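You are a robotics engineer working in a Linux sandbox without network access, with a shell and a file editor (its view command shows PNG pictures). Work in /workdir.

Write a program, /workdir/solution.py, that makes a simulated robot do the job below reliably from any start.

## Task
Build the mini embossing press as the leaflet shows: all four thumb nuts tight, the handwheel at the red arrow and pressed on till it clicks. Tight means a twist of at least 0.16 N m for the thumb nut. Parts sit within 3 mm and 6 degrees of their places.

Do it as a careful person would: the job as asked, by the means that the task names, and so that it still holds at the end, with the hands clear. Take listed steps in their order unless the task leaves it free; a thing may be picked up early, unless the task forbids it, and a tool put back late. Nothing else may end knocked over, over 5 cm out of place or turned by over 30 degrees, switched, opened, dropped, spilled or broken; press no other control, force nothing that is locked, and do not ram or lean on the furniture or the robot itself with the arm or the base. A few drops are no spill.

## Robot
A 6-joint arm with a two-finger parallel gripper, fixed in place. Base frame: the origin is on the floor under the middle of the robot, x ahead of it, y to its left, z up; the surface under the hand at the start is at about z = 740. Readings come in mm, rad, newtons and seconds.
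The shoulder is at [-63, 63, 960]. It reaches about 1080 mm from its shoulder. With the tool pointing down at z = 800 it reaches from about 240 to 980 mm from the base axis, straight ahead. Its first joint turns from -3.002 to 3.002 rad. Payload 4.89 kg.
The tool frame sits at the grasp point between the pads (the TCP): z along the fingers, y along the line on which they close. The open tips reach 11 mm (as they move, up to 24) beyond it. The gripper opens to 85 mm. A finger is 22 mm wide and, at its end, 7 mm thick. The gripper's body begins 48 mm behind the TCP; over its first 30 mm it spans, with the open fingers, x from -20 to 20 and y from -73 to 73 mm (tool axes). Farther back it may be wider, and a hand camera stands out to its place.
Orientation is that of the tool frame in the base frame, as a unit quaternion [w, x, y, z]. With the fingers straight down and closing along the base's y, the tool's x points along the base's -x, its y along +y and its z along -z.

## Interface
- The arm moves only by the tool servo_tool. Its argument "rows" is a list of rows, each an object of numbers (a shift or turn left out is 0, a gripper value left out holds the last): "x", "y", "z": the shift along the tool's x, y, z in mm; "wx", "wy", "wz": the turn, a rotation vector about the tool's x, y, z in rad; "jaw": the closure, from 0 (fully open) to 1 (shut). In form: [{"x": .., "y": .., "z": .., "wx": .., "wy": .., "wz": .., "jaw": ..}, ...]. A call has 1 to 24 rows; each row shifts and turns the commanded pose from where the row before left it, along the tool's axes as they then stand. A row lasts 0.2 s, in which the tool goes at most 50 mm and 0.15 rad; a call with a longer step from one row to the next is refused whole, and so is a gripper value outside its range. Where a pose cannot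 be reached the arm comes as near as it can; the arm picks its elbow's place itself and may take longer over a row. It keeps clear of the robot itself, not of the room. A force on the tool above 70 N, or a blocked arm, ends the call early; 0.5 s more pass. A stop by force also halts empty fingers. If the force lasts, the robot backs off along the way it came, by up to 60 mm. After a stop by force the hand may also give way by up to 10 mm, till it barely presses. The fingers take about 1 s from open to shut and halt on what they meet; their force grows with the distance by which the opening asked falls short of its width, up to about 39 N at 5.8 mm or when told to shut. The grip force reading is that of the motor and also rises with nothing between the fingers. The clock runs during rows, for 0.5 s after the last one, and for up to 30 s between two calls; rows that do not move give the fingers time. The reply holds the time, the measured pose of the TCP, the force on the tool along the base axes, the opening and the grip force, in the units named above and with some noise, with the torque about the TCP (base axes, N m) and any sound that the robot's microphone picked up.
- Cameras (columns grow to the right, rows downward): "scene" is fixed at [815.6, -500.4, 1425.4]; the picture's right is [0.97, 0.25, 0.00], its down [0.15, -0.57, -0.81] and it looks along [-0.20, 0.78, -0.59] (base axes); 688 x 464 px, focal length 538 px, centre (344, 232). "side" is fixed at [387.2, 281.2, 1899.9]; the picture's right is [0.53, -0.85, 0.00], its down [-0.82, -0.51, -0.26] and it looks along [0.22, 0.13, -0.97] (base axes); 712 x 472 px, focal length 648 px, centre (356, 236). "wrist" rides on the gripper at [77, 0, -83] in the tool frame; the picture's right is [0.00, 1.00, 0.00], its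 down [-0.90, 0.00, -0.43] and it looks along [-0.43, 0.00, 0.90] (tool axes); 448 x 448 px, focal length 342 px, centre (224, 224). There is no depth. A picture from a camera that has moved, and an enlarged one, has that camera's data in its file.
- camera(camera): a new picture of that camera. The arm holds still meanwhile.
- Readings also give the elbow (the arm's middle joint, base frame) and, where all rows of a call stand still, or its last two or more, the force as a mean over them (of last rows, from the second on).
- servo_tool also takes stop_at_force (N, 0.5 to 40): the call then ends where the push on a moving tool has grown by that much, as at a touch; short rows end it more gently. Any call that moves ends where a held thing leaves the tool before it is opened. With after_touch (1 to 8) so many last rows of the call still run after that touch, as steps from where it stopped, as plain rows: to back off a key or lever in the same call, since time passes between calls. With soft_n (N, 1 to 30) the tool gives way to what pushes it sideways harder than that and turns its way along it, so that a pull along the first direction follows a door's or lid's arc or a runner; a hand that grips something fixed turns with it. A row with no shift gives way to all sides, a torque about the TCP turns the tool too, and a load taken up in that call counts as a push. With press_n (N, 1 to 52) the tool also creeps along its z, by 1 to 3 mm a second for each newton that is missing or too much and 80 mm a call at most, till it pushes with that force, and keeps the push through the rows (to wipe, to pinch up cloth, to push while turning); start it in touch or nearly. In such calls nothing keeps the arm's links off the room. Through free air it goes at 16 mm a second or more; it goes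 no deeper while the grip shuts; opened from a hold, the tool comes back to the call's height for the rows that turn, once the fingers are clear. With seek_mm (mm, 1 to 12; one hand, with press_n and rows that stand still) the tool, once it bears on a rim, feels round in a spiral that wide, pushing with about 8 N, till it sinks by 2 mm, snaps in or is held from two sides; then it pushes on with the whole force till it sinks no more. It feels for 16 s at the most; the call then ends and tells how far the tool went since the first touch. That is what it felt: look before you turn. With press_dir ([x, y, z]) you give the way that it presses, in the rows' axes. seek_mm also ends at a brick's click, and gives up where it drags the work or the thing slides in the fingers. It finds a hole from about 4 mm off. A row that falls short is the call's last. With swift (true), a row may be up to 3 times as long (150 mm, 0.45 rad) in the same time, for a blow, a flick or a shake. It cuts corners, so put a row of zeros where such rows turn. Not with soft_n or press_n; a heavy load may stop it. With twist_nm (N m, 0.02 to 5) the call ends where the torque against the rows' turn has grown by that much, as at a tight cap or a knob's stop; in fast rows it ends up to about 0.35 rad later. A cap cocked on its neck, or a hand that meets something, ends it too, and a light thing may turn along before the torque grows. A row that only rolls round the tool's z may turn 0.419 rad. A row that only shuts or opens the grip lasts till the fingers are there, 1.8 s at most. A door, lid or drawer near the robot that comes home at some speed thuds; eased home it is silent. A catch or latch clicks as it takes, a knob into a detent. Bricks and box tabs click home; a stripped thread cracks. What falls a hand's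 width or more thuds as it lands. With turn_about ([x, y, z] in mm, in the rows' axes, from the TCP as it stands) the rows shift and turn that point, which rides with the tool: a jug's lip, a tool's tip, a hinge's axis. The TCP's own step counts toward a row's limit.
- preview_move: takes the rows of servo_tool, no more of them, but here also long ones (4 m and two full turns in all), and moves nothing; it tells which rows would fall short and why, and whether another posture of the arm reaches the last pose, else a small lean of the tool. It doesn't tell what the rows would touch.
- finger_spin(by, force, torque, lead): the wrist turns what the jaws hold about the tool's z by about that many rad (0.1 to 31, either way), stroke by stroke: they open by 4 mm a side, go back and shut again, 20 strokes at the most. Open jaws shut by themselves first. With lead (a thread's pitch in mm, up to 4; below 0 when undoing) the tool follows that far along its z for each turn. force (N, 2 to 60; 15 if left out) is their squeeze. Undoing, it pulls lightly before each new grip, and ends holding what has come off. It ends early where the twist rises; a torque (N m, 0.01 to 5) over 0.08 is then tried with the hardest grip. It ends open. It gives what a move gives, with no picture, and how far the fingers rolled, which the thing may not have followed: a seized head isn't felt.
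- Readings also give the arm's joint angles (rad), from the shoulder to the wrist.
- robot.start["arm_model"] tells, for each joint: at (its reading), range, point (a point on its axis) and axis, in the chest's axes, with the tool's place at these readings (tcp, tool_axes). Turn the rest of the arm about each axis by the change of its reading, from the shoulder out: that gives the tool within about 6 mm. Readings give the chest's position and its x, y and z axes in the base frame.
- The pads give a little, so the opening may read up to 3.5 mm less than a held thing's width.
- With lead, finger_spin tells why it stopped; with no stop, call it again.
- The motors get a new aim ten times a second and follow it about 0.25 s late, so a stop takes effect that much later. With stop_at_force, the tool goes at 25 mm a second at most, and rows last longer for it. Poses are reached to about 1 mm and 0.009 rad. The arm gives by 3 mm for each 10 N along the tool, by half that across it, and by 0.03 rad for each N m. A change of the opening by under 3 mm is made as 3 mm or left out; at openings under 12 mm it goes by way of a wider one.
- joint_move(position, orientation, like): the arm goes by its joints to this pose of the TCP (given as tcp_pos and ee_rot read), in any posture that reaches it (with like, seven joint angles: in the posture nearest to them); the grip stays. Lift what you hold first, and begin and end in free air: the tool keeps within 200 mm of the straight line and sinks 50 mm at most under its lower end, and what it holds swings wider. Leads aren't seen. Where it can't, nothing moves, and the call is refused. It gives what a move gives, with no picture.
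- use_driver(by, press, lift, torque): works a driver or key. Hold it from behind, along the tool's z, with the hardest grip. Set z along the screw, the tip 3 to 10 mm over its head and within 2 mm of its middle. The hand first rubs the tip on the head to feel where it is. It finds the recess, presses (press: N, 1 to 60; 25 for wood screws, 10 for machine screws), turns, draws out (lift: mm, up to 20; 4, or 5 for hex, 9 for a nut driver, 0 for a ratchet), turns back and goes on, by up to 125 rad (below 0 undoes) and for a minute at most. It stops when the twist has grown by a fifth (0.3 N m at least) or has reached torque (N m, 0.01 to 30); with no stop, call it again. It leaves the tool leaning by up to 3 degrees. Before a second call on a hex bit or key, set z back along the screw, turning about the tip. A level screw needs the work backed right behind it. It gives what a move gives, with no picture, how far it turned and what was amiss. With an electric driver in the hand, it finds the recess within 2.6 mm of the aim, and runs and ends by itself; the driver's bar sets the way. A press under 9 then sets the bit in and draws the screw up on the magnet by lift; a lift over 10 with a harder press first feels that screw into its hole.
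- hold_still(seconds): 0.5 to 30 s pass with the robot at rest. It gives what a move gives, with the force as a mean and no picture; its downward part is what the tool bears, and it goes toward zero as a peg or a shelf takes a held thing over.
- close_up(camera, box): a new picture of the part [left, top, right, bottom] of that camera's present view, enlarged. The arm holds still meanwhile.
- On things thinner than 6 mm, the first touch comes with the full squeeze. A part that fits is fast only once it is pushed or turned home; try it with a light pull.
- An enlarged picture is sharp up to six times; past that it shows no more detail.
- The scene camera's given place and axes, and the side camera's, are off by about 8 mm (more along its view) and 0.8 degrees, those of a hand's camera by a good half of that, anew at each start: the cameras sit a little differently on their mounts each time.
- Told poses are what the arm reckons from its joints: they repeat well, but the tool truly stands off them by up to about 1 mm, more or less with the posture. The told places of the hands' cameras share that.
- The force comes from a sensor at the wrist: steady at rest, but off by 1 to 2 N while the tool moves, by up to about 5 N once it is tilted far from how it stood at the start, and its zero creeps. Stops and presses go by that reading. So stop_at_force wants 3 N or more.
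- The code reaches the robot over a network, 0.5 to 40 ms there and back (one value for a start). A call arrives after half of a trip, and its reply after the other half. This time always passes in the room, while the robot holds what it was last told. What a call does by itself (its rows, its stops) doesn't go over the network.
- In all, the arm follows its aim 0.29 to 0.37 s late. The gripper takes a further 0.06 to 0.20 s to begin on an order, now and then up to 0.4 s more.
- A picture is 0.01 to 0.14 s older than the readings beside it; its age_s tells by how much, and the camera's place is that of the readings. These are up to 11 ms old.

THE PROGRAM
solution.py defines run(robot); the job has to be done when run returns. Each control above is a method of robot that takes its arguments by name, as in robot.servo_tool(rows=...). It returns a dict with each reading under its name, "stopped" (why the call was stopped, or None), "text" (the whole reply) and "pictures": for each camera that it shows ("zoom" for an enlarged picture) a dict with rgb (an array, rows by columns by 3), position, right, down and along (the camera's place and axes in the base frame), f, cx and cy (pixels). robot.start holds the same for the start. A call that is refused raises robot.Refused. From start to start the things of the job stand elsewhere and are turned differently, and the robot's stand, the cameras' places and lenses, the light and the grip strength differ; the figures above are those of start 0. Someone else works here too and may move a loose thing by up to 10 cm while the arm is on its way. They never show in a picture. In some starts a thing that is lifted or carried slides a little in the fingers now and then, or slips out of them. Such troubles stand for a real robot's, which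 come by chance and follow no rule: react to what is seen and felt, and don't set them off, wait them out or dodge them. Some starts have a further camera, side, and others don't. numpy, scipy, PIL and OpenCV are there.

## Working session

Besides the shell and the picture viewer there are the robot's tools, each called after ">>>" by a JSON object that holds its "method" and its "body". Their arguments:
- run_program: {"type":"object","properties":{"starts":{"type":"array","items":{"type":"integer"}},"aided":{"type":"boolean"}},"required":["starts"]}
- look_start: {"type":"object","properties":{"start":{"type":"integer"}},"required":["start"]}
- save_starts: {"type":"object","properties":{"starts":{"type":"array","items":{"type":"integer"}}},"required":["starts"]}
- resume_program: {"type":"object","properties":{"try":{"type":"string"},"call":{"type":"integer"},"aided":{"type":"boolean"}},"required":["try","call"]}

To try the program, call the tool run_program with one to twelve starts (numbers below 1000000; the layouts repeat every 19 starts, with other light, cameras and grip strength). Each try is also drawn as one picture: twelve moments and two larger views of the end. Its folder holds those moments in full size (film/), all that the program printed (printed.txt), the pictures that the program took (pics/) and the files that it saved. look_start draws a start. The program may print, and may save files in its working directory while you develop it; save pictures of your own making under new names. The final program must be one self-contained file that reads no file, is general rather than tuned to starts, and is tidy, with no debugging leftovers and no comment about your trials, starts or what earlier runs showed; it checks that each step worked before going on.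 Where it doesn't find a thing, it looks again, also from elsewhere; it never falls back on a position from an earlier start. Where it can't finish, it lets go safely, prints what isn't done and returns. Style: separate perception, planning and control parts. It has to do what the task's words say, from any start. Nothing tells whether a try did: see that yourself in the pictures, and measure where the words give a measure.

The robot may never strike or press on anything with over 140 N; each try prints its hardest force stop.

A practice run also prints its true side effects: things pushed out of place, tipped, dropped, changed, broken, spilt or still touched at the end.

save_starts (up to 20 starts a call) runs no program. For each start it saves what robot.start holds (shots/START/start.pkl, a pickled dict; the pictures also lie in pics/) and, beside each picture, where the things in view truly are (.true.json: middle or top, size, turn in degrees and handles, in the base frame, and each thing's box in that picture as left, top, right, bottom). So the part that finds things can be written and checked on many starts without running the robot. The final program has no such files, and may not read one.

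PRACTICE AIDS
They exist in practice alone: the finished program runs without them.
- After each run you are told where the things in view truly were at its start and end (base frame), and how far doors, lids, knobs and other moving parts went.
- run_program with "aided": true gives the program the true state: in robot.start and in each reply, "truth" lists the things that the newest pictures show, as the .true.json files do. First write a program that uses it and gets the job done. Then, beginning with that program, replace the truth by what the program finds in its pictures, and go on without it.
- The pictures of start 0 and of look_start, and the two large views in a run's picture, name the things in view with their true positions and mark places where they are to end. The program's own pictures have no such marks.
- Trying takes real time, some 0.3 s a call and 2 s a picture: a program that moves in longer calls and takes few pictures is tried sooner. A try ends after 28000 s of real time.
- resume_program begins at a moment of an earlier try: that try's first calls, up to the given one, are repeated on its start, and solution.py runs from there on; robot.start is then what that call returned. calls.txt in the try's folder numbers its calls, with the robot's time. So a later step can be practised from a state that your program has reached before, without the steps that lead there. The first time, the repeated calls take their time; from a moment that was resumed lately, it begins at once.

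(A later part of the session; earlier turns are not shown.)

```bash
cd /workdir && ls src old && wc -l src/* && diff -r src old/src_037
```

```text
old:
handgrid.py
m1.py
m2.py
solution_025.py
solution_026.py
solution_032.py
src_027
src_029
src_031
src_033
src_034
src_037

src:
00_head.py
10_shapes.py
12_kinds.py
20_views.py
22_fit.py
24_find.py
26_world.py
40_kin.py
42_plan.py
50_arm.py
60_job.py
    80 src/00_head.py
   273 src/10_shapes.py
   123 src/12_kinds.py
   200 src/20_views.py
   139 src/22_fit.py
   327 src/24_find.py
   204 src/26_world.py
    65 src/40_kin.py
   473 src/42_plan.py
   116 src/50_arm.py
   596 src/60_job.py
  2596 total
diff -r src/42_plan.py old/src_037/42_plan.py
36c36
<     """A sweep of the tool from a pose along a run: with shut fingers, or with the part of a pick for a rake."""
---
>     """A push with shut fingers from a tool pose along a run."""
39d38
<     rake: Pick = None
387c386
<     # Pushing and raking
---
>     # Pushing with shut fingers
415,435d413
< 
<     def raking(self, thing):
<         """A stroke that draws a part in from beyond the fingers' reach, with a block that is held aslant; or None."""
<         def length(pick):
<             return apply(pick.grasp.hold, pick.thing.shape.hull)[:, 2].max()
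< 
<         radius, heading, _ = self.kinematics.polar(frame(place=thing.centre))
<         blocks = [other for other in self.others(thing) if other.kind in (DOUBLE, CAP) and radius > 1000]
<         picks = [pick for block in blocks for pick in self.picks(block) if tilt_of(pick.tool) > 40]
<         top, run = apply(thing.pose, thing.shape.hull)[:, 2].max(), -80 * towards(heading)
<         for beyond in (15, 5, -5, -15, -22):
<             for pick in sorted(picks, key=lambda pick: pick.cost - length(pick))[:12]:
<                 turn = about(Z, heading) @ about(Y, 10) @ about(Z, -heading_of(pick.tool[:, 2])) @ pick.tool[:3, :3]
<                 block = Thing(pick.thing.kind, pick.grasp.hold)
<                 corners = apply(frame(turn) @ block.pose, block.shape.hull)
<                 edge = corners[corners[:, 2] < corners[:, 2].min() + 2].mean(0)
<                 start = frame(turn, np.r_[(thing.centre + beyond * towards(heading))[:2], top + 8] - edge)
<                 tools = [shifted(start, share * run - 25 * Z) for share in (0, 0.5, 1)]
<                 if self.clearance(tools, pick.grasp.width, self.others(thing, pick.thing), block, 0.5) > 3:
<                     return Stroke(start, run, pick)
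<         return None
diff -r src/50_arm.py old/src_037/50_arm.py
71,75c71,74
<     def press(self, way, force, seek=None, run=(0, 0, 0)):
<         """Pushes along the way with that force, going along the run; with a seek width it feels round for the hole."""
<         options, count = ({"seek_mm": seek}, 2) if seek else ({}, 10)
<         row = dict(zip("xyz", (run @ self.aim[:3, :3] / count).tolist()))
<         self.order(self.robot.servo_tool, rows=[row] * count, press_n=float(force),
---
>     def press(self, way, force, seek=None):
>         """Pushes along the way with that force; with a seek width it also feels round for the hole."""
>         options = {"seek_mm": seek} if seek else {}
>         self.order(self.robot.servo_tool, rows=[{}] * (2 if seek else 10), press_n=float(force),
diff -r src/60_job.py old/src_037/60_job.py
258c258
<     # Pushing and raking
---
>     # Pushing
270,290d269
<     def rake(self, stroke):
<         """Bears down lightly on a far part with a block in the fingers, draws it in, and puts the block away."""
<         arm = self.arm
<         self.pick(stroke.rake)
<         self.go(shifted(stroke.start, 10 * Z), 30)
<         unloaded = arm.force[2]
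<         arm.line(shifted(stroke.start, -25 * Z), 1.5, stop_at_force=3.5)
<         for _ in range(2):
<             arm.press(-Z, max(unloaded + 3, 1), run=stroke.run / 2)
<             trace("  raked", np.round(step_between(stroke.start, arm.pose)), np.round(arm.force, 1), unloaded)
<         arm.line(shifted(arm.aim, (stroke.start[2, 3] + 25 - arm.aim[2, 3]) * Z), 8)
<         self.set_aside()
< 
<     def stir(self, thing, attempt):
<         """Moves a part that cannot be taken as it lies, if there is a way."""
<         stroke = self.planner.raking(thing)
<         strokes = [stroke] if stroke else self.planner.shoves(thing)
<         trace("stir", thing.kind.name, np.round(thing.centre), len(strokes), bool(stroke))
<         if strokes:
<             (self.rake if stroke else self.push)(strokes[attempt % len(strokes)])
< 
504,505c483,486
<         if setbacks:
<             builder.stir(thing, setbacks // 2)
---
>         strokes = planner.shoves(thing) if setbacks else []
>         if strokes:
>             trace("shove", kind.name, np.round(thing.centre), np.round(strokes[setbacks // 2 % len(strokes)].run))
>             builder.push(strokes[setbacks // 2 % len(strokes)])
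```

```bash
cd /workdir && cat src/42_plan.py
```

```text
@dataclass
class Grasp:
    """A part's pose in the tool frame, with its width there."""
    hold: np.ndarray
    width: float
    cost: float = 0.0


@dataclass
class Pick:
    """A grasp on a thing. With a twist the fingers come turned about the upright; their squeeze turns a thin thing."""
    thing: Thing
    grasp: Grasp
    twist: float = 0.0
    opening: float = FULL_OPENING
    cost: float = 0.0

    @property
    def tool(self):
        tool = self.thing.pose @ inv(self.grasp.hold)
        tips = frame(place=apply(tool, (tip_reach(self.grasp.width) - 5) * Z))
        return tips @ frame(about(Z, self.twist)) @ inv(tips) @ tool


@dataclass
class Plan:
    """A pick and where the part then goes: a pose in the base's axes if it is fitted, else one on the table."""
    pick: Pick
    goal: np.ndarray
    fitted: bool
    cost: float = 0.0


@dataclass
class Stroke:
    """A sweep of the tool from a pose along a run: with shut fingers, or with the part of a pick for a rake."""
    start: np.ndarray
    run: np.ndarray
    rake: Pick = None


def grasps_of(grips):
    result = []
    for grip in grips:
        down = X if grip.across[2] > 0.9 else unit(grip.across[2] * grip.across - Z)
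        for lean, side in itertools.product(grip.leans, (1, -1)):
            z = about(grip.across, lean) @ down
            x = np.cross(grip.across, z)
            place = grip.anchor + z * (grip.depth - tip_reach(grip.width)) + x * grip.slide
            tool = frame(np.column_stack([side * x, side * grip.across, z]), place)
            result.append(Grasp(inv(tool), grip.width, grip.cost))
    return result


def tilt_of(tool):
    return np.degrees(np.arccos(np.clip(-tool[2, 2], -1, 1)))


def way_out(tool):
    """The direction in which open fingers leave a part: as nearly up as their faces allow."""
    return unit(Z - tool[2, 1] * tool[:3, 1])


def resting(shape, turn, place, ground):
    """The pose of a shape that stands on the ground with its middle over the place."""
    return frame(turn, np.r_[place[:2] - (turn @ shape.middle)[:2], ground - (shape.hull @ turn[2]).min()])


class Planner:
    """Chooses grasps, places, viewpoints and routes that the arm can reach and that keep clear of everything."""

    AMPLE = 20.0

    def __init__(self, kinematics, world, mount):
        self.kinematics, self.world, self.mount = kinematics, world, mount

    def room_for(self, points, things):
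        """The least distance, up to an ample one, between the points and the site or the things."""
        least = min(self.AMPLE, self.world.site.clearance(points).min())
        for thing in things if least > 0 else []:
            near = points[points[:, 2] < apply(thing.pose, thing.shape.hull)[:, 2].max() + least]
            near = near[np.square(near - thing.centre).sum(1) < (thing.shape.radius + least) ** 2]
            if len(near):
                least = min(least, thing.shape.solid.distance(apply(inv(thing.pose), near)).min())
        return least

    def clearance(self, tools, opening, things, load=None, slack=1.0, margin=2.5):
        """How clear the hand, the arm and a load stay at these poses; negative if one is out of reach."""
        if not all(self.kinematics.reaches(tool, slack) for tool in tools):
            return -1.0
        skin, least = hand_shape(round(opening)).skin, self.AMPLE
        groups = [(skin[skin[:, 2] > -30], 0), (skin[skin[:, 2] <= -30], margin)]
        for points, spare in groups + ([(apply(load.pose, load.shape.skin), 0)] if load else []):
            if least > 0:
                swept = np.concatenate([apply(tool, points) for tool in tools])
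                least = min(least, self.room_for(swept, things) - spare)
        if least > 0:
            swept = np.concatenate([self.kinematics.undersides(tool) for tool in tools])
            least = min(least, self.room_for(swept, things))
        return least

    def others(self, *excluded):
        return [thing for thing in self.world.things if thing not in excluded]

    # Routes

    def leg(self, start, end, stride):
        """Poses on an even sweep round the robot from one pose to the other, turning as the joints would."""
        kinematics = self.kinematics
        first, last = (np.r_[kinematics.joints(pose), kinematics.polar(pose)] for pose in (start, end))
        for count in itertools.count(int(norm(end[:3, 3] - start[:3, 3]) / stride) + 1):
            poses = [frame(kinematics.orientation(q), kinematics.origin + radius * towards(heading) + height * Z)
                     for *q, radius, heading, height in np.linspace(first, last, count + 1)]
            steps = np.array([step_between(a, b) for a, b in zip(poses, poses[1:])])
            if norm(steps[:, :3], axis=1).max() <= stride and norm(steps[:, 3:], axis=1).max() < 8:
                return poses[1:]

    def raised(self, tool, height):
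        """The pose lifted to that height, and drawn in or out as far as the arm's reach demands."""
        tool = shifted(tool, max(0.0, height - tool[2, 3]) * Z)
        outward = towards(self.kinematics.polar(tool)[1])
        candidates = (shifted(tool, distance * outward) for distance in sorted(range(-240, 200, 12), key=abs))
        return next((pose for pose in candidates if self.kinematics.reaches(pose, 0.5)), None)

    def stairs(self, start, poses, is_free):
        """Waypoints beneath the poses that keep a load as low as it can stay, and rise only where they must."""
        waypoints = []
        for height in np.arange(start[2, 3], poses[0][2, 3] - 20, 20):
            low = list(itertools.takewhile(is_free, (shifted(pose, (height - pose[2, 3]) * Z) for pose in poses)))
            if len(low) > 3:
                waypoints, poses = waypoints + [low[0], low[-1]], poses[len(low) - 1:]
        return waypoints + [poses[0], poses[-1]]

    def route(self, start, end, opening, load=None):
        """One straight leg, or legs up, across and down that go no higher than need be; None if there are none."""
        def room(*poses):
            return self.clearance(poses, opening, self.world.things, load, 0)

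        def beside_press(pose):
            middle = apply(inv(self.world.press.pose) @ pose, load.centre)
            return room(pose) > 17 and (abs(middle[:2]) > BASE.shape.hull.max(0)[:2] + 20).any()

        at_start, at_end = room(start), room(end)
        heights = max(start[2, 3], end[2, 3]) + np.array([0, 25, 50, 80, 120, 170, 230, 300])
        for needed in (14, 5) if at_end > 0 else ():
            if end[2, 3] < start[2, 3] + 40 or not load:
                if room(start, *self.leg(start, end, 16)) >= needed:
                    return [(start, end)]
            for top, over in ((self.raised(start, height), self.raised(end, height)) for height in heights):
                across = [] if top is None or over is None else [top] + self.leg(top, over, 16)
                if (across and room(*across) >= needed
                        and (at_start <= 0 or room(*self.leg(start, top, 16)) >= min(needed, at_start / 2))
                        and room(*self.leg(over, end, 16)) >= min(needed, at_end / 2)):
                    middle = self.stairs(start, across, beside_press) if load else [top, over]
                    return [leg for leg in itertools.pairwise([start, *middle, end]) if norm(step_between(*leg)) > 0.05]
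        return None

    def detour(self, start, end, opening, load=None):
        """A route that first steps aside, from under whatever bars the way up; None if there is none."""
        def room(*poses):
            return self.clearance(poses, opening, self.world.things, load, 0)

        ways = [unit(towards(heading) + rise * Z) for heading in range(0, 360, 30) for rise in (0, 1)]
        needed = min(room(start) - 1, 5)
        ways = [way for way in ways if room(*(shifted(start, run * way) for run in (6, 14, 24))) > needed]
        ways.sort(key=lambda way: -room(*(shifted(start, 24 * way + rise * Z) for rise in range(0, 120, 15))))
        for aside in (shifted(start, 24 * way) for way in ways[:2]):
            legs = self.route(aside, end, opening, load)
            if legs:
                return [(start, aside)] + legs
        return None

    # Viewpoints

    def viewing(self, target, distance, turn):
        """The tool pose that has the target in the part of the picture that the fingers leave free."""
        sight = turn @ self.mount[:3, :3] @ about(X, 8) @ Z
        return frame(turn, target - distance * sight - turn @ self.mount[:3, 3])

    def viewpoints(self, target, distance, start, count, opening, load, apart=26):
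        """Tool poses near the start that look at the target from different sides."""
        outward, here = heading_of(target - self.kinematics.origin), self.kinematics.joints(start)
        rated = []
        for heading, pitch, roll in itertools.product(range(0, 360, 45), (15, 0, -15, -30), (0, -15, 15, -30, 30)):
            tool = self.viewing(target, distance, pointing_down(outward + heading, pitch) @ about(X, roll))
            if self.kinematics.reaches(tool):
                sight = unit(target - apply(tool, self.mount[:3, 3]))
                slant = np.degrees(np.arccos(-sight[2]))
                wrist_roll = abs(self.kinematics.joints(tool) - here)[5]
                rated.append((abs(slant - 24) / 10 + tilt_of(tool) / 25 + wrist_roll, tool, sight))
        chosen = []
        for _, tool, sight in sorted(rated, key=lambda entry: entry[0]):
            if len(chosen) < count and all(sight @ other < np.cos(np.radians(apart)) for _, other in chosen):
                if self.clearance([tool], opening, self.world.things, load) > 15:
                    chosen.append((tool, sight))
        return [tool for tool, _ in chosen]

    def survey(self, shift=0.0):
        """Tool poses high over the table that between them see all of it that is within reach."""
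        site, poses = self.world.site, []
        for radius, target, azimuths in ((490, 565, range(-20, 100, 16)), (660, 850, range(76, -30, -16))):
            for azimuth in np.add(azimuths, shift):
                eye = self.kinematics.origin * [1, 1, 0] + (site.level + 430) * Z + radius * towards(azimuth)
                aim = eye + (target - radius) * towards(azimuth) - 430 * Z
                pitch = np.degrees(np.arcsin(-self.mount[0, 2]) - np.arctan2(target - radius, 430)) - 8
                tool = self.viewing(aim, norm(aim - eye), pointing_down(azimuth, pitch))
                in_room = site.grid.read(site.indoors, np.array([tool[:3, 3], eye, aim])) > [150, 90, 0]
                if in_room.all() and self.clearance([tool], FULL_OPENING, []) > 10:
                    poses.append(tool)
        return poses

    def calibration(self):
        """Tool poses that see the base from two heights, turned and tilted all ways."""
        target, poses = apply(self.world.press.pose, 40 * Z), []
        outward = heading_of(target - self.kinematics.origin)
        stations = ((-150, 0, 360), (-100, 25, 270), (-60, -20, 360), (-20, 0, 250), (0, -25, 330), (20, 20, 380),
                    (60, -15, 260), (100, 25, 370), (150, 0, 260), (150, 25, 330), (90, 0, 300), (0, 5, 300))
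        for heading, pitch, distance in stations:
            options = [self.viewing(target, distance, pointing_down(outward + heading, pitch + change))
                       for change in (0, 12, -12, 24)]
            poses += [tool for tool in options if self.clearance([tool], FULL_OPENING, self.world.things) > 15][:1]
        return poses

    # Picking and placing

    def pick(self, thing, grasp, things, twist=0.0):
        """The pick with the opening that keeps the fingers clearest, or None."""
        tool = Pick(thing, grasp, twist).tool
        if tilt_of(tool) > 62 or abs(tool[2, 1]) > 0.7 or twist and grasp.width > 20:
            return None
        own, shut = thing.shape.solid, hand_shape(round(grasp.width + 3)).skin
        if own.distance(apply(inv(grasp.hold), shut)).min() < 0.3 or self.clearance([tool], grasp.width, things) < 1.5:
            return None
        if twist and self.room_for(apply(tool @ grasp.hold, thing.shape.skin) + 4 * Z, things) <= 0:
            return None
        tools = [shifted(tool, back * way_out(tool)) for back in (0, 14, 30, 55)]
        gaps = np.add((9, 6, 4) if thing.kind is not BASE else (6,), 0.4 * abs(twist))
        openings = {min(grasp.width + 2 * gap, FULL_OPENING) for gap in gaps}
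        room, opening = max((self.clearance(tools, opening, things + [thing]), opening) for opening in openings)
        mishaps = sum(np.exp(-norm(step_between(tool, failed)) / 10) for failed in self.world.blocked)
        cost = grasp.cost + (tilt_of(tool) / 25) ** 2 + 6 / max(room, 1) + 8 * mishaps + abs(twist) / 10
        return Pick(thing, grasp, twist, opening, cost) if room > 1.5 else None

    def picks(self, thing, things=None, twists=(0.0,)):
        things = self.others(thing) if things is None else things
        if thing.kind in (LONG, IDLE):
            thing.pose = spun_towards(thing.pose, X, about(Z, heading_of(thing.pose[:, 0])))
        picks = (self.pick(thing, grasp, things, twist) for grasp in grasps_of(thing.kind.grips) for twist in twists)
        return sorted(filter(None, picks), key=lambda pick: pick.cost)

    def goals(self, kind):
        """The poses, in the base's axes, in which a part of the kind may still be fitted."""
        taken = [thing.pose[:3, 3] for thing in self.world.fitted if thing.kind is kind]
        free = [place for place in kind.seat.places if all(norm(place - other) > 20 for other in taken)]
        return [frame(turn, place) for place in free for turn in kind.seat.turns or kind.alike]

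    def room_to_fit(self, kind, grasp, goal, things, press, slack=2.0):
        """How clear the hand stays while it fits a part held so; negative where it cannot."""
        seat, way = kind.seat, press.pose[:3, :3] @ kind.seat.way
        tool = shifted(press.pose @ goal @ inv(grasp.hold), seat.let_go * way)
        if tilt_of(tool) > seat.steepest + 5 * (2 - slack) or not self.kinematics.reaches(tool, slack):
            return -1.0
        tools = [shifted(tool, back * way) for back in (0, 12, *seat.looks)]
        room = self.clearance(tools, min(grasp.width + 7, FULL_OPENING), things + [press], slack=slack / 2, margin=0)
        if kind is WHEEL and room > 0:
            wheels = np.concatenate([apply(pose @ grasp.hold, kind.shape.skin) for pose in tools])
            room = min(room, self.room_for(wheels, things) - 1)
        return room

    def fitting(self, kind, grasp, things, press=None):
        """The cost and the goal, in the base's axes, of the best way to fit a part held so; or None."""
        options, press = [], press or self.world.press
        for goal in self.goals(kind):
            room = self.room_to_fit(kind, grasp, goal, things, press)
            if room > 0.8:
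                tool = press.pose @ goal @ inv(grasp.hold)
                wrist_roll, camera_low = self.kinematics.joints(tool)[5], tool[2, 0] < -0.5
                options.append(((tilt_of(tool) / 15) ** 2 + 3 / room + 0.1 * wrist_roll ** 2 + 2 * camera_low, goal))
        return min(options, key=lambda option: option[0], default=None)

    def direct(self, picks, things):
        """The best plan that takes a part straight to its place, or None; one held by a thin edge swings too much."""
        best = None
        for pick in picks:
            if best and pick.cost > best.cost:
                break
            option = pick.grasp.width > 10 and self.fitting(pick.thing.kind, pick.grasp, things)
            if option and (best is None or pick.cost + option[0] < best.cost):
                best = Plan(pick, option[1], True, pick.cost + option[0])
        return best

    def open_ground(self, things, bare=False):
        """For each cell, how far it is to the nearest thing, edge of a mat or uneven ground."""
        site = self.world.site
        free = site.even & (cv2.morphologyEx(site.heights, cv2.MORPH_GRADIENT, np.ones((3, 3), np.uint8)) == 0)
        for thing in things:
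            free &= ~site.grid.filled(apply(thing.pose, thing.shape.hull))
        return depth_in(free & (site.heights == site.level) if bare else free)

    def spots(self, shape, near, things):
        """Free spots for a part that are easy to reach, nearest first."""
        site = self.world.site
        places, room = site.grid.places[::14, ::14].reshape(-1, 2), self.open_ground(things)[::14, ::14].ravel()
        radius = norm(places - self.kinematics.origin[:2], axis=1)
        cramped, far = np.maximum(shape.radius + 45 - room, 0), np.maximum(radius - 780, 0)
        cost = norm(places - near[:2], axis=1) + 4 * cramped + 2 * far
        fine = (room > shape.radius + 6) & (radius > 420) & (radius < 860)
        return places[fine][np.argsort(cost[fine])]

    def putting_down(self, thing, grasp, up, spots, things, then_fit):
        """A pose on one of the spots in which a part held so can be left with that side up; or None.

        With then_fit, up to so many such poses are tried for one from which the part can go straight to its place.
        """
        rest, outward = upright(up), heading_of(thing.centre - self.kinematics.origin)
        if tilt_of(frame(rest) @ inv(grasp.hold)) > 60 or abs((rest @ grasp.hold[1, :3])[2]) > 0.45:
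            return None
        facing = heading_of(rest @ grasp.hold[1, :3]) - 90
        for spot, heading in itertools.product(spots, (0, 45, -45, 90, -90, 135, -135, 180)):
            pose = resting(thing.shape, about(Z, outward + heading - facing) @ rest, spot, self.world.site.ground(spot))
            tool = pose @ inv(grasp.hold)
            if self.clearance([tool], grasp.width, [], slack=2) < 1.5:
                continue
            tools = [shifted(tool, back * way_out(tool)) for back in (0, 25, 60)]
            if self.clearance(tools, min(grasp.width + 10, FULL_OPENING), things) > 1.5:
                loose = [other for other in things if other is not self.world.press]
                if not then_fit or self.direct(self.picks(Thing(thing.kind, pose), things), loose):
                    return pose
                then_fit -= 1
                if not then_fit:
                    break
        return None

    def ups_of(self, thing):
        """How far the part is from upright, and the ways it may rest, each with that same measure, best first."""
        def askew(up):
            return np.degrees(np.arccos(np.clip(max((turn @ up)[2] for turn in thing.kind.alike), -1, 1)))

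        ups = np.unique(np.round([turn @ up for up in thing.kind.ups for turn in thing.kind.alike], 6) + 0.0, axis=0)
        return askew(thing.pose[2, :3]), sorted(((askew(up), unit(up)) for up in ups), key=lambda pair: pair[0])

    def indirect(self, picks, aside=None):
        """A plan that leaves a part easier to take than it is now, or else aside from a point; or None."""
        if not picks:
            return None
        thing = picks[0].thing
        things, (now, ups) = self.others(thing), self.ups_of(thing)
        spots = self.spots(thing.shape, thing.centre, things)
        if aside is not None:
            spots = spots[norm(spots - aside[:2], axis=1) > 150]
        for askew, up in ups:
            if askew < 1 or askew < now - 40 or aside is not None:
                leans = [pick.cost + (tilt_of(frame(upright(up)) @ inv(pick.grasp.hold)) / 25) ** 2 for pick in picks]
                then_fit = 3 if askew < 1 and aside is None else 0
                for index in np.argsort(leans)[:8]:
                    pose = self.putting_down(thing, picks[index].grasp, up, spots[:10], things, then_fit)
                    if pose is not None:
                        return Plan(picks[index], pose, False, leans[index] + 10)
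        return None

    def clearing(self, thing, picks):
        """A plan that takes a neighbour of the part, or of the press, out of the hand's way; or None."""
        def carries(other):
            beneath = thing.centre - np.outer(np.arange(0, 60, 3), Z)
            return other.shape.solid.distance(apply(inv(other.pose), beneath)).min() < 3

        press = self.world.press
        neighbours = [other for other in self.others(thing, press) if not carries(other)]
        for point in (thing.centre, press.centre):
            for other in sorted(neighbours, key=lambda other: norm(other.centre - point))[:3]:
                rest = self.others(thing, other, press)
                freed = self.picks(thing, rest + [press])
                plan = (freed and not picks or self.direct(freed, rest)) and self.indirect(self.picks(other), point)
                if plan:
                    return plan
        crowd = [other for other in neighbours
                 if not picks and norm(other.centre - thing.centre) < thing.shape.radius + other.shape.radius + 30]
        return next(filter(None, (self.indirect(self.picks(other), thing.centre) for other in crowd)), None)

    def plan(self, thing):
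        """The next move for this part: to its place, to a better rest, a neighbour's, or else onto open ground."""
        picks = self.picks(thing)
        return (self.direct(picks, self.others(thing, self.world.press)) or self.indirect(picks)
                or self.clearing(thing, picks)
                or self.indirect(picks or self.picks(thing, twists=(-15, 15, -30, 30)), thing.centre))

    # Pushing and raking

    def stroke(self, tip, run, pushed, things):
        """The most upright stroke that takes the finger tips from that point along the run; or None."""
        for pitch, heading in itertools.product((0, 20, -20, 40, 55), range(0, 360, 45)):
            turn = pointing_down(heading_of(pushed.pose[:, 0]) + heading, pitch)
            start = frame(turn, tip - tip_reach(0) * turn[:, 2] + 11 * abs(turn[2, 0]) * Z)
            if (self.clearance([shifted(start, height * Z) for height in (0, 20, 40)], 0, things + [pushed]) > 1.5
                    and self.clearance([shifted(start, share * run) for share in (0.3, 0.6, 1)], 0, things) > 1):
                return Stroke(start, run)
        return None

    def shoves(self, thing):
        """Strokes that push a part along its ground, not out of reach; first those after which it can be taken."""
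        things, points, rated = self.others(thing), apply(thing.pose, thing.shape.skin), []
        lowest, ways = points[:, 2].min(), map(towards, heading_of(thing.pose[:, 0]) + np.arange(0, 360, 30))
        for way, distance in itertools.product(ways, (14, 30, 70)):
            if min(self.room_for(points + share * distance * way + 4 * Z, things) for share in (0.3, 0.6, 1)) > 0:
                back = ((thing.centre - points) @ way).max()
                paths = ((np.r_[(thing.centre - (back + gap) * way)[:2], height], (gap - 9 + distance) * way)
                         for height in (lowest + 4, thing.centre[2]) for gap in (15, 40))
                stroke = next(filter(None, (self.stroke(tip, run, thing, things) for tip, run in paths)), None)
                moved = Thing(thing.kind, shifted(thing.pose, distance * way))
                if stroke and self.world.site.grid.read(self.world.site.area, moved.centre + 40 * way):
                    picks, radius = self.picks(moved, things), self.kinematics.polar(moved.pose)[0]
                    if picks or radius < max(900, self.kinematics.polar(thing.pose)[0]):
                        rated.append(((picks[0].cost if picks else 50) + radius / 100, stroke))
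        return [stroke for _, stroke in sorted(rated, key=lambda pair: pair[0])]

    def raking(self, thing):
        """A stroke that draws a part in from beyond the fingers' reach, with a block that is held aslant; or None."""
        def length(pick):
            return apply(pick.grasp.hold, pick.thing.shape.hull)[:, 2].max()

        radius, heading, _ = self.kinematics.polar(frame(place=thing.centre))
        blocks = [other for other in self.others(thing) if other.kind in (DOUBLE, CAP) and radius > 1000]
        picks = [pick for block in blocks for pick in self.picks(block) if tilt_of(pick.tool) > 40]
        top, run = apply(thing.pose, thing.shape.hull)[:, 2].max(), -80 * towards(heading)
        for beyond in (15, 5, -5, -15, -22):
            for pick in sorted(picks, key=lambda pick: pick.cost - length(pick))[:12]:
                turn = about(Z, heading) @ about(Y, 10) @ about(Z, -heading_of(pick.tool[:, 2])) @ pick.tool[:3, :3]
                block = Thing(pick.thing.kind, pick.grasp.hold)
                corners = apply(frame(turn) @ block.pose, block.shape.hull)
                edge = corners[corners[:, 2] < corners[:, 2].min() + 2].mean(0)
                start = frame(turn, np.r_[(thing.centre + beyond * towards(heading))[:2], top + 8] - edge)
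                tools = [shifted(start, share * run - 25 * Z) for share in (0, 0.5, 1)]
                if self.clearance(tools, pick.grasp.width, self.others(thing, pick.thing), block, 0.5) > 3:
                    return Stroke(start, run, pick)
        return None

    # The base's own place

    def suits(self, pose):
        """Whether the hand can work on all four posts and press the wheel on with the base at this pose."""
        press = Thing(BASE, pose, self.world.press.shape)
        over_posts = [frame(pointing_down(heading_of(post - self.kinematics.origin) + turn), post)
                      for post in apply(pose, POSTS + 140 * Z) for turn in (-135, -45, 45, 135)]
        wheel = apply(pose, [(x, y, 0) for x in (90, 115, 140, 165) for y in (-22, 22)])
        site = self.world.site
        return ((site.ground(wheel) == site.level).all() and self.clearance(over_posts, 40, [], slack=3) > 10 and
                any(self.fitting(WHEEL, grasp, [], press) for grasp in grasps_of(WHEEL.grips[3:4])))

    def suits_well(self, pose):
        return all(self.suits(nudged(pose, np.array([0, 0, 0, 0, 0, angle]))) for angle in (0, -5, 5))

    def press_picks(self):
        """The ways to lift the press: by a socket while that is free, by the handle once the nuts are on."""
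        grips = BASE.grips if self.world.lacking(NUT) else [HANDLE_GRIP]
        return list(filter(None, (self.pick(self.world.press, grasp, self.world.loose) for grasp in grasps_of(grips))))

    def press_move(self):
        """A plan that sets the base down where it suits, moving it as little as can be; or None."""
        press, site, loose, picks = self.world.press, self.world.site, self.world.loose, self.press_picks()
        room, rated = self.open_ground(loose, bare=True), []
        rim = np.array([(85 * x, 75 * y, 0) for x in np.linspace(-1, 1, 9) for y in np.linspace(-1, 1, 9)])
        shifts = np.array([(x, y, 0) for x in range(-180, 181, 12) for y in range(-180, 181, 12)], float)
        for angle in range(-180, 180, 10):
            turned = nudged(press.pose, np.array([0, 0, 0, 0, 0, angle]))
            least = site.grid.read(room, apply(turned, rim) + shifts[:, None]).min(1)
            costs = norm(shifts, axis=1) + abs(angle) / 2 + 4 * np.maximum(30 - least, 0)
            rated += [(costs[k], shifted(turned, shifts[k])) for k in np.flatnonzero(least > 8)]
        for cost, pose in sorted(rated, key=lambda pair: pair[0])[:4000]:
            if self.suits_well(pose):
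                for pick in sorted(picks, key=lambda pick: pick.cost):
                    if self.pick(Thing(BASE, pose, press.shape), pick.grasp, loose):
                        return Plan(pick, pose, False, cost)
        return None
```

```bash
cd /workdir && cat src/50_arm.py && sed -n 1,300p src/60_job.py
```

```text
# ======================================================================================
# Control
# ======================================================================================

class Arm:
    """Moves the tool and the fingers, and keeps track of the commanded pose."""

    def __init__(self, robot):
        self.robot, self.reading = robot, robot.start
        self.aim, self.doubt = self.pose, 1.0
        self.clicked = False

    @property
    def pose(self):
        w, x, y, z = self.reading["ee_rot"]
        return frame(Rotation.from_quat([x, y, z, w]).as_matrix(), self.reading["tcp_pos"])

    @property
    def width(self):
        return self.reading["width"]

    @property
    def force(self):
        return np.array(self.reading.get("mean force", self.reading["wrist_force"]))

    def order(self, control, **arguments):
        """Calls one of the robot's controls; tells whether that ran to its end."""
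        try:
            self.reading = reply = control(**arguments)
        except self.robot.Refused as refusal:
            self.aim = self.pose
            raise Setback(f"a move was refused ({refusal})") from refusal
        sounds = [line for line in reply["text"].splitlines() if line.startswith("heard")]
        self.clicked |= any("snap" in sound or "click" in sound for sound in sounds)
        trace(*[line for line in reply["text"].splitlines() if line.startswith("heard")], level=1 if "heard" in reply["text"] else 9)
        if reply["stopped"] or "out of reach" in reply["text"]:
            trace("   stop:", reply["stopped"] or "reach", np.round(self.pose[:3, 3], 1), np.round(self.force, 1), self.width)
            self.aim, self.doubt = self.pose, 0.6
            if "left the tool" in str(reply["stopped"]):
                raise Setback("the part slipped out of the fingers")
            return False
        return True

    def follow(self, poses, settle=2, **options):
        """Runs through the poses, one row each, and settles there; tells whether it got to the last."""
        poses = list(poses) + [poses[-1]] * settle
        for first in range(0, len(poses), 24):
            rows = []
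            for pose in poses[first:first + 24]:
                step = inv(self.aim) @ pose
                rows.append(dict(zip(("x", "y", "z", "wx", "wy", "wz"),
                                     map(float, np.r_[step[:3, 3], np.radians(turn_of(step))]))))
                self.aim, self.doubt = pose, self.doubt + 0.005 * norm(step[:3, 3])
            if not self.order(self.robot.servo_tool, rows=rows, **options):
                return False
        return True

    def trust_reading(self):
        """In free air: blends the measured pose into the tracked command."""
        gain = self.doubt ** 2 / (self.doubt ** 2 + 0.3 ** 2)
        self.aim = frame(self.aim[:3, :3] if self.doubt < 0.8 else self.pose[:3, :3],
                         self.aim[:3, 3] + gain * (self.pose[:3, 3] - self.aim[:3, 3]))
        self.doubt = max(0.15, self.doubt * np.sqrt(1 - gain))

    def line(self, goal, stride=25.0, **options):
        """Goes straight to the goal in rows of about that stride."""
        step = step_between(self.aim, goal)
        count = int(max(1, norm(step[:3]) / stride, np.ceil(norm(step[3:]) / 8)))
        return self.follow([nudged(self.aim, step * (k + 1) / count) for k in range(count)], **options)

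    def press(self, way, force, seek=None, run=(0, 0, 0)):
        """Pushes along the way with that force, going along the run; with a seek width it feels round for the hole."""
        options, count = ({"seek_mm": seek}, 2) if seek else ({}, 10)
        row = dict(zip("xyz", (run @ self.aim[:3, :3] / count).tolist()))
        self.order(self.robot.servo_tool, rows=[row] * count, press_n=float(force),
                   press_dir=(way @ self.aim[:3, :3]).tolist(), **options)
        self.aim, self.doubt = self.pose, 0.6

    def grip(self, width):
        """Sets the opening; a width of zero grips with the full force."""
        self.order(self.robot.servo_tool, rows=[{"jaw": float(np.clip(1 - width / FULL_OPENING, 0, 1))}])

    def spin(self, **options):
        self.order(self.robot.finger_spin, **options)
        self.aim, self.doubt = self.pose, 0.6


class Eyes:
    """Takes pictures with the hand's camera."""

    def __init__(self, robot, arm):
        self.robot, self.arm = robot, arm
        self.first = robot.start["pictures"]["wrist"]
        self.mount = inv(arm.pose) @ camera_pose(self.first)
        self.calibration = Calibration()

    def view(self, picture, load=None):
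        return View(picture, self.calibration, camera_pose(picture) @ inv(self.mount), self.arm.width, load)

    def look(self, past=None):
        """A new view, if need be past a part in the fingers."""
        return self.view(self.robot.camera(camera="wrist")["pictures"]["wrist"], past)

    def look_closely(self, centre, radius):
        """An enlarged view of the ball around the centre."""
        local = apply(inv(self.arm.pose @ self.mount @ self.calibration.error), centre)
        size, focal = len(self.first["rgb"]), self.first["f"]
        half = np.clip(focal * radius / local[2], size / 12, size / 2)
        middle = np.clip(local[:2] / local[2] * focal + size / 2, half, size - half)
        box = [int(edge) for edge in (*(middle - half), *(middle + half))]
        return self.view(self.robot.close_up(camera="wrist", box=box)["pictures"]["zoom"])

    def overview(self):
        """The views of the fixed cameras at the start."""
        pictures = [picture for name, picture in self.robot.start["pictures"].items() if name != "wrist"]
        return [View(picture, Calibration(cast=colour_cast([picture]))) for picture in pictures]
class Builder:
    """The skills of the job: going places, looking, picking, fitting and letting go."""

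    def __init__(self, robot):
        self.arm, self.world = Arm(robot), World()
        self.eyes = Eyes(robot, self.arm)
        self.planner = Planner(Kinematics(robot.start), self.world, self.eyes.mount)
        self.load, self.grasp, self.released = None, None, None
        self.searches = 0

    def go(self, goal, stride=45.0):
        way = self.arm.aim, goal, self.arm.width, self.load
        legs = self.planner.route(*way) or self.planner.detour(*way)
        if not legs:
            raise Setback("there is no free route")
        for leg in legs:
            if not self.arm.follow(self.planner.leg(*leg, stride), 2 * (leg is legs[-1])):
                raise Setback("the arm was stopped on its way")
        self.arm.trust_reading()

    def open_hand(self):
        if self.load is None and self.arm.width < FULL_OPENING - 3:
            self.arm.grip(FULL_OPENING)

    def views_from(self, tools, look=None):
        """The views from those of the poses that the arm gets to."""
        views = []
        self.open_hand()
        for tool in tools:
            try:
                self.go(tool)
            except Setback:
                trace("  viewpoint skipped:", __import__("sys").exc_info()[1])
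                if self.load and not self.holds():
                    raise
            else:
                views.append(look() if look else self.eyes.look(self.load))
        return views

    def views_of(self, centre, distance, count, apart=26):
        opening = self.arm.width if self.load else FULL_OPENING
        for farther in (0, 110, -50):
            tools = self.planner.viewpoints(centre, distance + farther, self.arm.aim, count, opening, self.load, apart)
            if tools:
                return self.views_from(tools)
        return []

    # Getting to know the table

    def survey(self, shift=0.0):
        views = self.views_from(self.planner.survey(shift))
        if len(views) < 3:
            raise Setback("too few views of the table")
        return views

    def calibrate(self):
        """Measures the hand camera's mounting, the base's pose and the table's height."""
        press, sightings = self.world.press, []
        for tool in self.planner.calibration():
            for view in self.views_from([tool], lambda: self.eyes.look_closely(apply(press.pose, 50 * Z), 135)):
                spread = 1.0 if len(sightings) < 5 else 0.4
                fit = locate(press, [view], [], spread * np.array([8, 8, 8, 1, 1, 2]))
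                fit = refine(press.shape, fit.pose, [view], np.diag([9.0, 9, 9, 3, 3, 3]), reaches=(1.0, 0.7, 0.7))
                trace("  sighting", np.round(step_between(press.pose, fit.pose), 1), round(fit.support, 2), level=2)
                if fit.support > 0.6:
                    sightings.append((view, inv(view.pose) @ fit.pose, fit.covariance))
                    press.pose = calibrate(sightings, self.eyes.calibration)
        if len(sightings) < 6:
            raise Setback("the base was not seen well enough")
        press.pose = turned_to_mark(press, [view for view, _, _ in sightings])
        trace("calibrated", len(sightings), np.round(step_between(frame(), self.eyes.calibration.error), 2), np.round(press.pose[:3, 3], 1), round(heading_of(press.pose[:, 0]), 1))

    def explore(self, shift):
        """Maps the table, calibrates the camera on the base, and finds the parts."""
        world = self.world
        world.site = Site(self.eyes.overview(), [], TABLE_HEIGHT)
        world.site.admit(self.arm.pose[:3, 3])
        views = self.survey(shift)
        self.eyes.calibration.cast = colour_cast([{"rgb": view.rgb} for view in views])
        world.site = Site(views, [], TABLE_HEIGHT)
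        if not world.find_press(views, *world.site.extent):
            raise Setback("the base is not in sight")
        self.calibrate()
        world.site = Site(views, world.things, world.press.pose[2, 3])
        world.update(views, *world.site.extent)
        if world.missing():
            views += self.survey(shift + 8)
            world.update(views, *world.site.extent)
        world.site = Site(views, world.things, world.site.level)
        trace("found", len(world.loose), "missing", [kind.name for kind in world.missing()])

    def inspect(self, centre, reach=130, distance=235, count=2, doubted=()):
        """Looks at a place from several sides and updates what is known there."""
        views = self.views_of(centre, distance, count)
        if views:
            self.world.update(views, centre, reach, doubted)
        return views

    def inspect_press(self, count=2):
        views = self.inspect(self.world.press.centre, 220, 330, count)
        if self.world.press_lost:
            raise Setback("the press is not where it was", self.world.press.centre)
        return views

    def falling_line(self, kind):
        """The poses through which the part that was last in the fingers would have sunk, if it is of this kind."""
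        if self.released is None or self.released.kind is not kind:
            return []
        height = apply(self.released.pose, kind.shape.hull)[:, 2].min() - self.world.site.level
        sunk = (Thing(kind, shifted(self.released.pose, -drop * Z)) for drop in np.arange(0, max(height, 1), 12))
        return list(filter(self.world.rests, sunk))[:4]

    def seek(self, place):
        """Looks for missing parts: around the place, all over the table, and then on the press and on other parts."""
        world = self.world
        self.searches += 1
        if place is not None:
            self.inspect(place, 260, 380, 3)
        if world.missing() or world.press_lost:
            views = self.survey(5.0 * (self.searches % 3 - 1))
            world.update(views, *world.site.extent, doubted=world.loose)
            world.site = Site(views, world.things, world.site.level)
        for centre in (world.press.centre, place):
            if world.missing() and centre is not None:
                views = self.views_of(centre, 300 + 40 * (self.searches % 3), 3, apart=35)
                for kind in world.missing():
                    world.add_astray(kind, views, centre, 170, self.falling_line(kind))
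        trace("sought; missing", [kind.name for kind in world.missing()])

    # Picking

    def recheck(self, thing):
        """Makes sure from close by that the thing is still where it was."""
        view = self.eyes.look()
        fit = locate(thing, [view], self.world.things, doubt_of(thing, 1.5, 5))
        moved = step_between(thing.pose, fit.pose)
        trace("  recheck", np.round(moved, 1), round(fit.support, 2))
        if fit.support < 0.4 or norm(moved[:3]) > 4:
            self.world.loose = self.planner.others(thing, self.world.press)
            raise Setback(f"the {thing.kind.name} is not where it was", thing.centre)
        thing.pose = spun_towards(fit.pose, X, thing.pose) if thing.kind.axis is X else fit.pose

    def pick(self, pick):
        arm, thing, way = self.arm, pick.thing, way_out(pick.tool)
        arm.grip(pick.opening)
        self.go(shifted(pick.tool, 55 * way))
        try:
            self.recheck(thing)
            if not arm.line(pick.tool, 4.5, stop_at_force=5):
                raise Setback(f"the fingers met something on the way to the {thing.kind.name}")
            self.recheck(thing)
            arm.grip(0)
            trace("  width", arm.width, "of", pick.grasp.width)
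            if not -4 < arm.width - pick.grasp.width < 1.5:
                arm.grip(pick.opening)
                raise Setback(f"the {thing.kind.name} is not between the pads")
        except Setback:
            self.world.blocked.append(pick.tool)
            arm.line(shifted(arm.aim, 55 * way))
            raise
        self.grasp, self.load = pick.grasp, Thing(thing.kind, pick.grasp.hold, thing.shape)
        self.world.loose = self.planner.others(thing, self.world.press)
        if thing.kind is not BASE:
            self.lift(way)
            self.measure_load(self.eyes.look())

    def lift(self, way):
        """Raises the part just gripped till it hangs free, off the posts too; lets go of it if it is caught."""
        arm, load = self.arm, self.load
        free = arm.line(shifted(arm.aim, 8 * way), 2.5, settle=0, stop_at_force=14)
        free = free and arm.line(shifted(arm.aim, 32 * way), 10)
        for _ in range(6):
            if free and self.planner.room_for(apply(arm.aim @ load.pose, load.shape.skin), [self.world.press]) < 5:
                free = arm.line(shifted(arm.aim, 20 * Z), 4, stop_at_force=14)
        if not free:
            self.let_go(way, 4)
            raise Setback(f"the {load.kind.name} is caught", self.released.centre)

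    def holds(self):
        return self.load is not None and self.arm.width > self.grasp.width - 5

    def measure_load(self, view):
        """Finds how the part lies in the fingers now; it may slide and swing between the pads."""
        load, kind = self.load, self.load.kind
        if not self.holds():
            raise Setback(f"the {kind.name} is no longer in the fingers")
        doubts = (1.5, 0.5, 1.5, 1, 3, 1), (5, 0.7, 5, 1.5, 10, 1.5), (8, 1, 8, 4, 25, 4)
        held = Thing(kind, view.tool @ load.pose, load.shape)
        fit = relocate(held, [view], self.world.things, doubts, view.tool[:3, :3])
        hold = inv(view.tool) @ fit.pose
        hold = hold if kind.axis is None else spun_towards(hold, kind.axis, load.pose)
        trace("  hold", np.round(step_between(load.pose, hold), 2), round(fit.support, 2))
        if fit.support > 0.55:
            load.pose = hold

    # Putting down

    def unload(self):
        """Notes that the part is no longer in the fingers, and where it left them."""
        if self.load:
            self.load, self.released = None, Thing(self.load.kind, self.arm.pose @ self.load.pose)

    def let_go(self, way, gap):
        self.unload()
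        self.arm.grip(min(self.grasp.width + 2 * gap, FULL_OPENING))
        self.arm.line(shifted(self.arm.aim, 16 * way), 4, settle=0)
        self.arm.line(shifted(self.arm.aim, 40 * way), 14)

    def put_down(self, pose):
        """Sets the held part on the table at that pose."""
        arm, load = self.arm, self.load
        self.go(shifted(pose, 30 * Z) @ inv(load.pose), 30)
        self.measure_load(self.eyes.look())
        tool = pose @ inv(load.pose)
        arm.line(shifted(tool, 10 * Z), 5)
        arm.line(shifted(tool, -10 * Z), 1.3, stop_at_force=3.5)
        self.world.loose.append(Thing(load.kind, arm.pose @ load.pose))
        self.let_go(way_out(tool), 5)

    def set_aside(self):
        """Puts the held part on open ground, as nearly upright as its place in the fingers allows."""
        planner, things = self.planner, self.world.things
        self.measure_load(self.eyes.look())
        held, grasp = Thing(self.load.kind, self.arm.pose @ self.load.pose), Grasp(self.load.pose, self.grasp.width)
        spots = planner.spots(held.shape, held.centre, things)[:25]
        for _, up in planner.ups_of(held)[1]:
            pose = planner.putting_down(held, grasp, up, spots, things, 0)
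            if pose is not None:
                return self.put_down(pose)
        raise Setback(f"there is no place to put the {held.kind.name} down")

    def put_down_here(self):
        """Lowers the held part till it bears on something, and lets go."""
        arm = self.arm
        arm.line(shifted(arm.aim, (self.world.site.level - arm.aim[2, 3]) * Z), 2.5, stop_at_force=4)
        self.let_go(way_out(arm.aim), 5)

    def move_press(self, plan):
        """Lifts the base just clear of all around it and sets it down in its new place."""
        arm, world, press = self.arm, self.world, self.world.press
        self.pick(plan.pick)
        start, end = arm.aim, plan.goal @ inv(self.load.pose)
        for lift in (7, 18, 50, 85, 120):
            legs = [shifted(start, lift * Z), shifted(end, lift * Z)]
            if self.planner.clearance(self.planner.leg(*legs, 10), arm.width, world.loose, self.load, 0) > 5:
                break
        try:
            arm.line(legs[0], 3)
            poses = [legs[0]] + self.planner.leg(*legs, 10)
            arm.follow([nudged(a, step_between(a, b) * t) for a, b in zip(poses, poses[1:]) for t in (0.5, 1)])
            arm.line(shifted(end, 5 * Z), 5)
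            arm.line(shifted(end, -8 * Z), 1.3, stop_at_force=15)
        finally:
            moved = step_between(press.pose, arm.pose @ self.load.pose)
            press.pose = nudged(press.pose, moved * [1, 1, 0, 0, 0, 1])
            self.let_go(way_out(end), 6)

    # Pushing and raking

    def push(self, stroke):
        arm = self.arm
        self.open_hand()
        self.go(shifted(stroke.start, 40 * Z))
        arm.grip(0)
        if arm.line(stroke.start, 4.5, stop_at_force=5):
            arm.line(shifted(stroke.start, stroke.run), 2.5, stop_at_force=7)
            arm.line(shifted(arm.aim, -8 * unit(stroke.run)), 4, settle=0)
        arm.line(shifted(arm.aim, 50 * Z), 8, stop_at_force=14)

    def rake(self, stroke):
        """Bears down lightly on a far part with a block in the fingers, draws it in, and puts the block away."""
        arm = self.arm
        self.pick(stroke.rake)
        self.go(shifted(stroke.start, 10 * Z), 30)
        unloaded = arm.force[2]
        arm.line(shifted(stroke.start, -25 * Z), 1.5, stop_at_force=3.5)
        for _ in range(2):
            arm.press(-Z, max(unloaded + 3, 1), run=stroke.run / 2)
            trace("  raked", np.round(step_between(stroke.start, arm.pose)), np.round(arm.force, 1), unloaded)
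        arm.line(shifted(arm.aim, (stroke.start[2, 3] + 25 - arm.aim[2, 3]) * Z), 8)
        self.set_aside()

    def stir(self, thing, attempt):
        """Moves a part that cannot be taken as it lies, if there is a way."""
        stroke = self.planner.raking(thing)
        strokes = [stroke] if stroke else self.planner.shoves(thing)
        trace("stir", thing.kind.name, np.round(thing.centre), len(strokes), bool(stroke))
        if strokes:
            (self.rake if stroke else self.push)(strokes[attempt % len(strokes)])

    # Fitting

    def align(self, goal, doubts):
        """From one picture of both the held part and the press: the tool pose that has the part at its goal."""
        view, press, load = self.eyes.look(), self.world.press, self.load
        self.measure_load(view)
        things = self.world.loose + [Thing(load.kind, view.tool @ load.pose)]
        fit = relocate(press, [view], things, [doubt_of(press, shift, 2 * shift) for shift in doubts])
        trace("  base", round(fit.length), np.round(step_between(press.pose, fit.pose), 2), round(fit.support, 2))
        if fit.length > 100:
```

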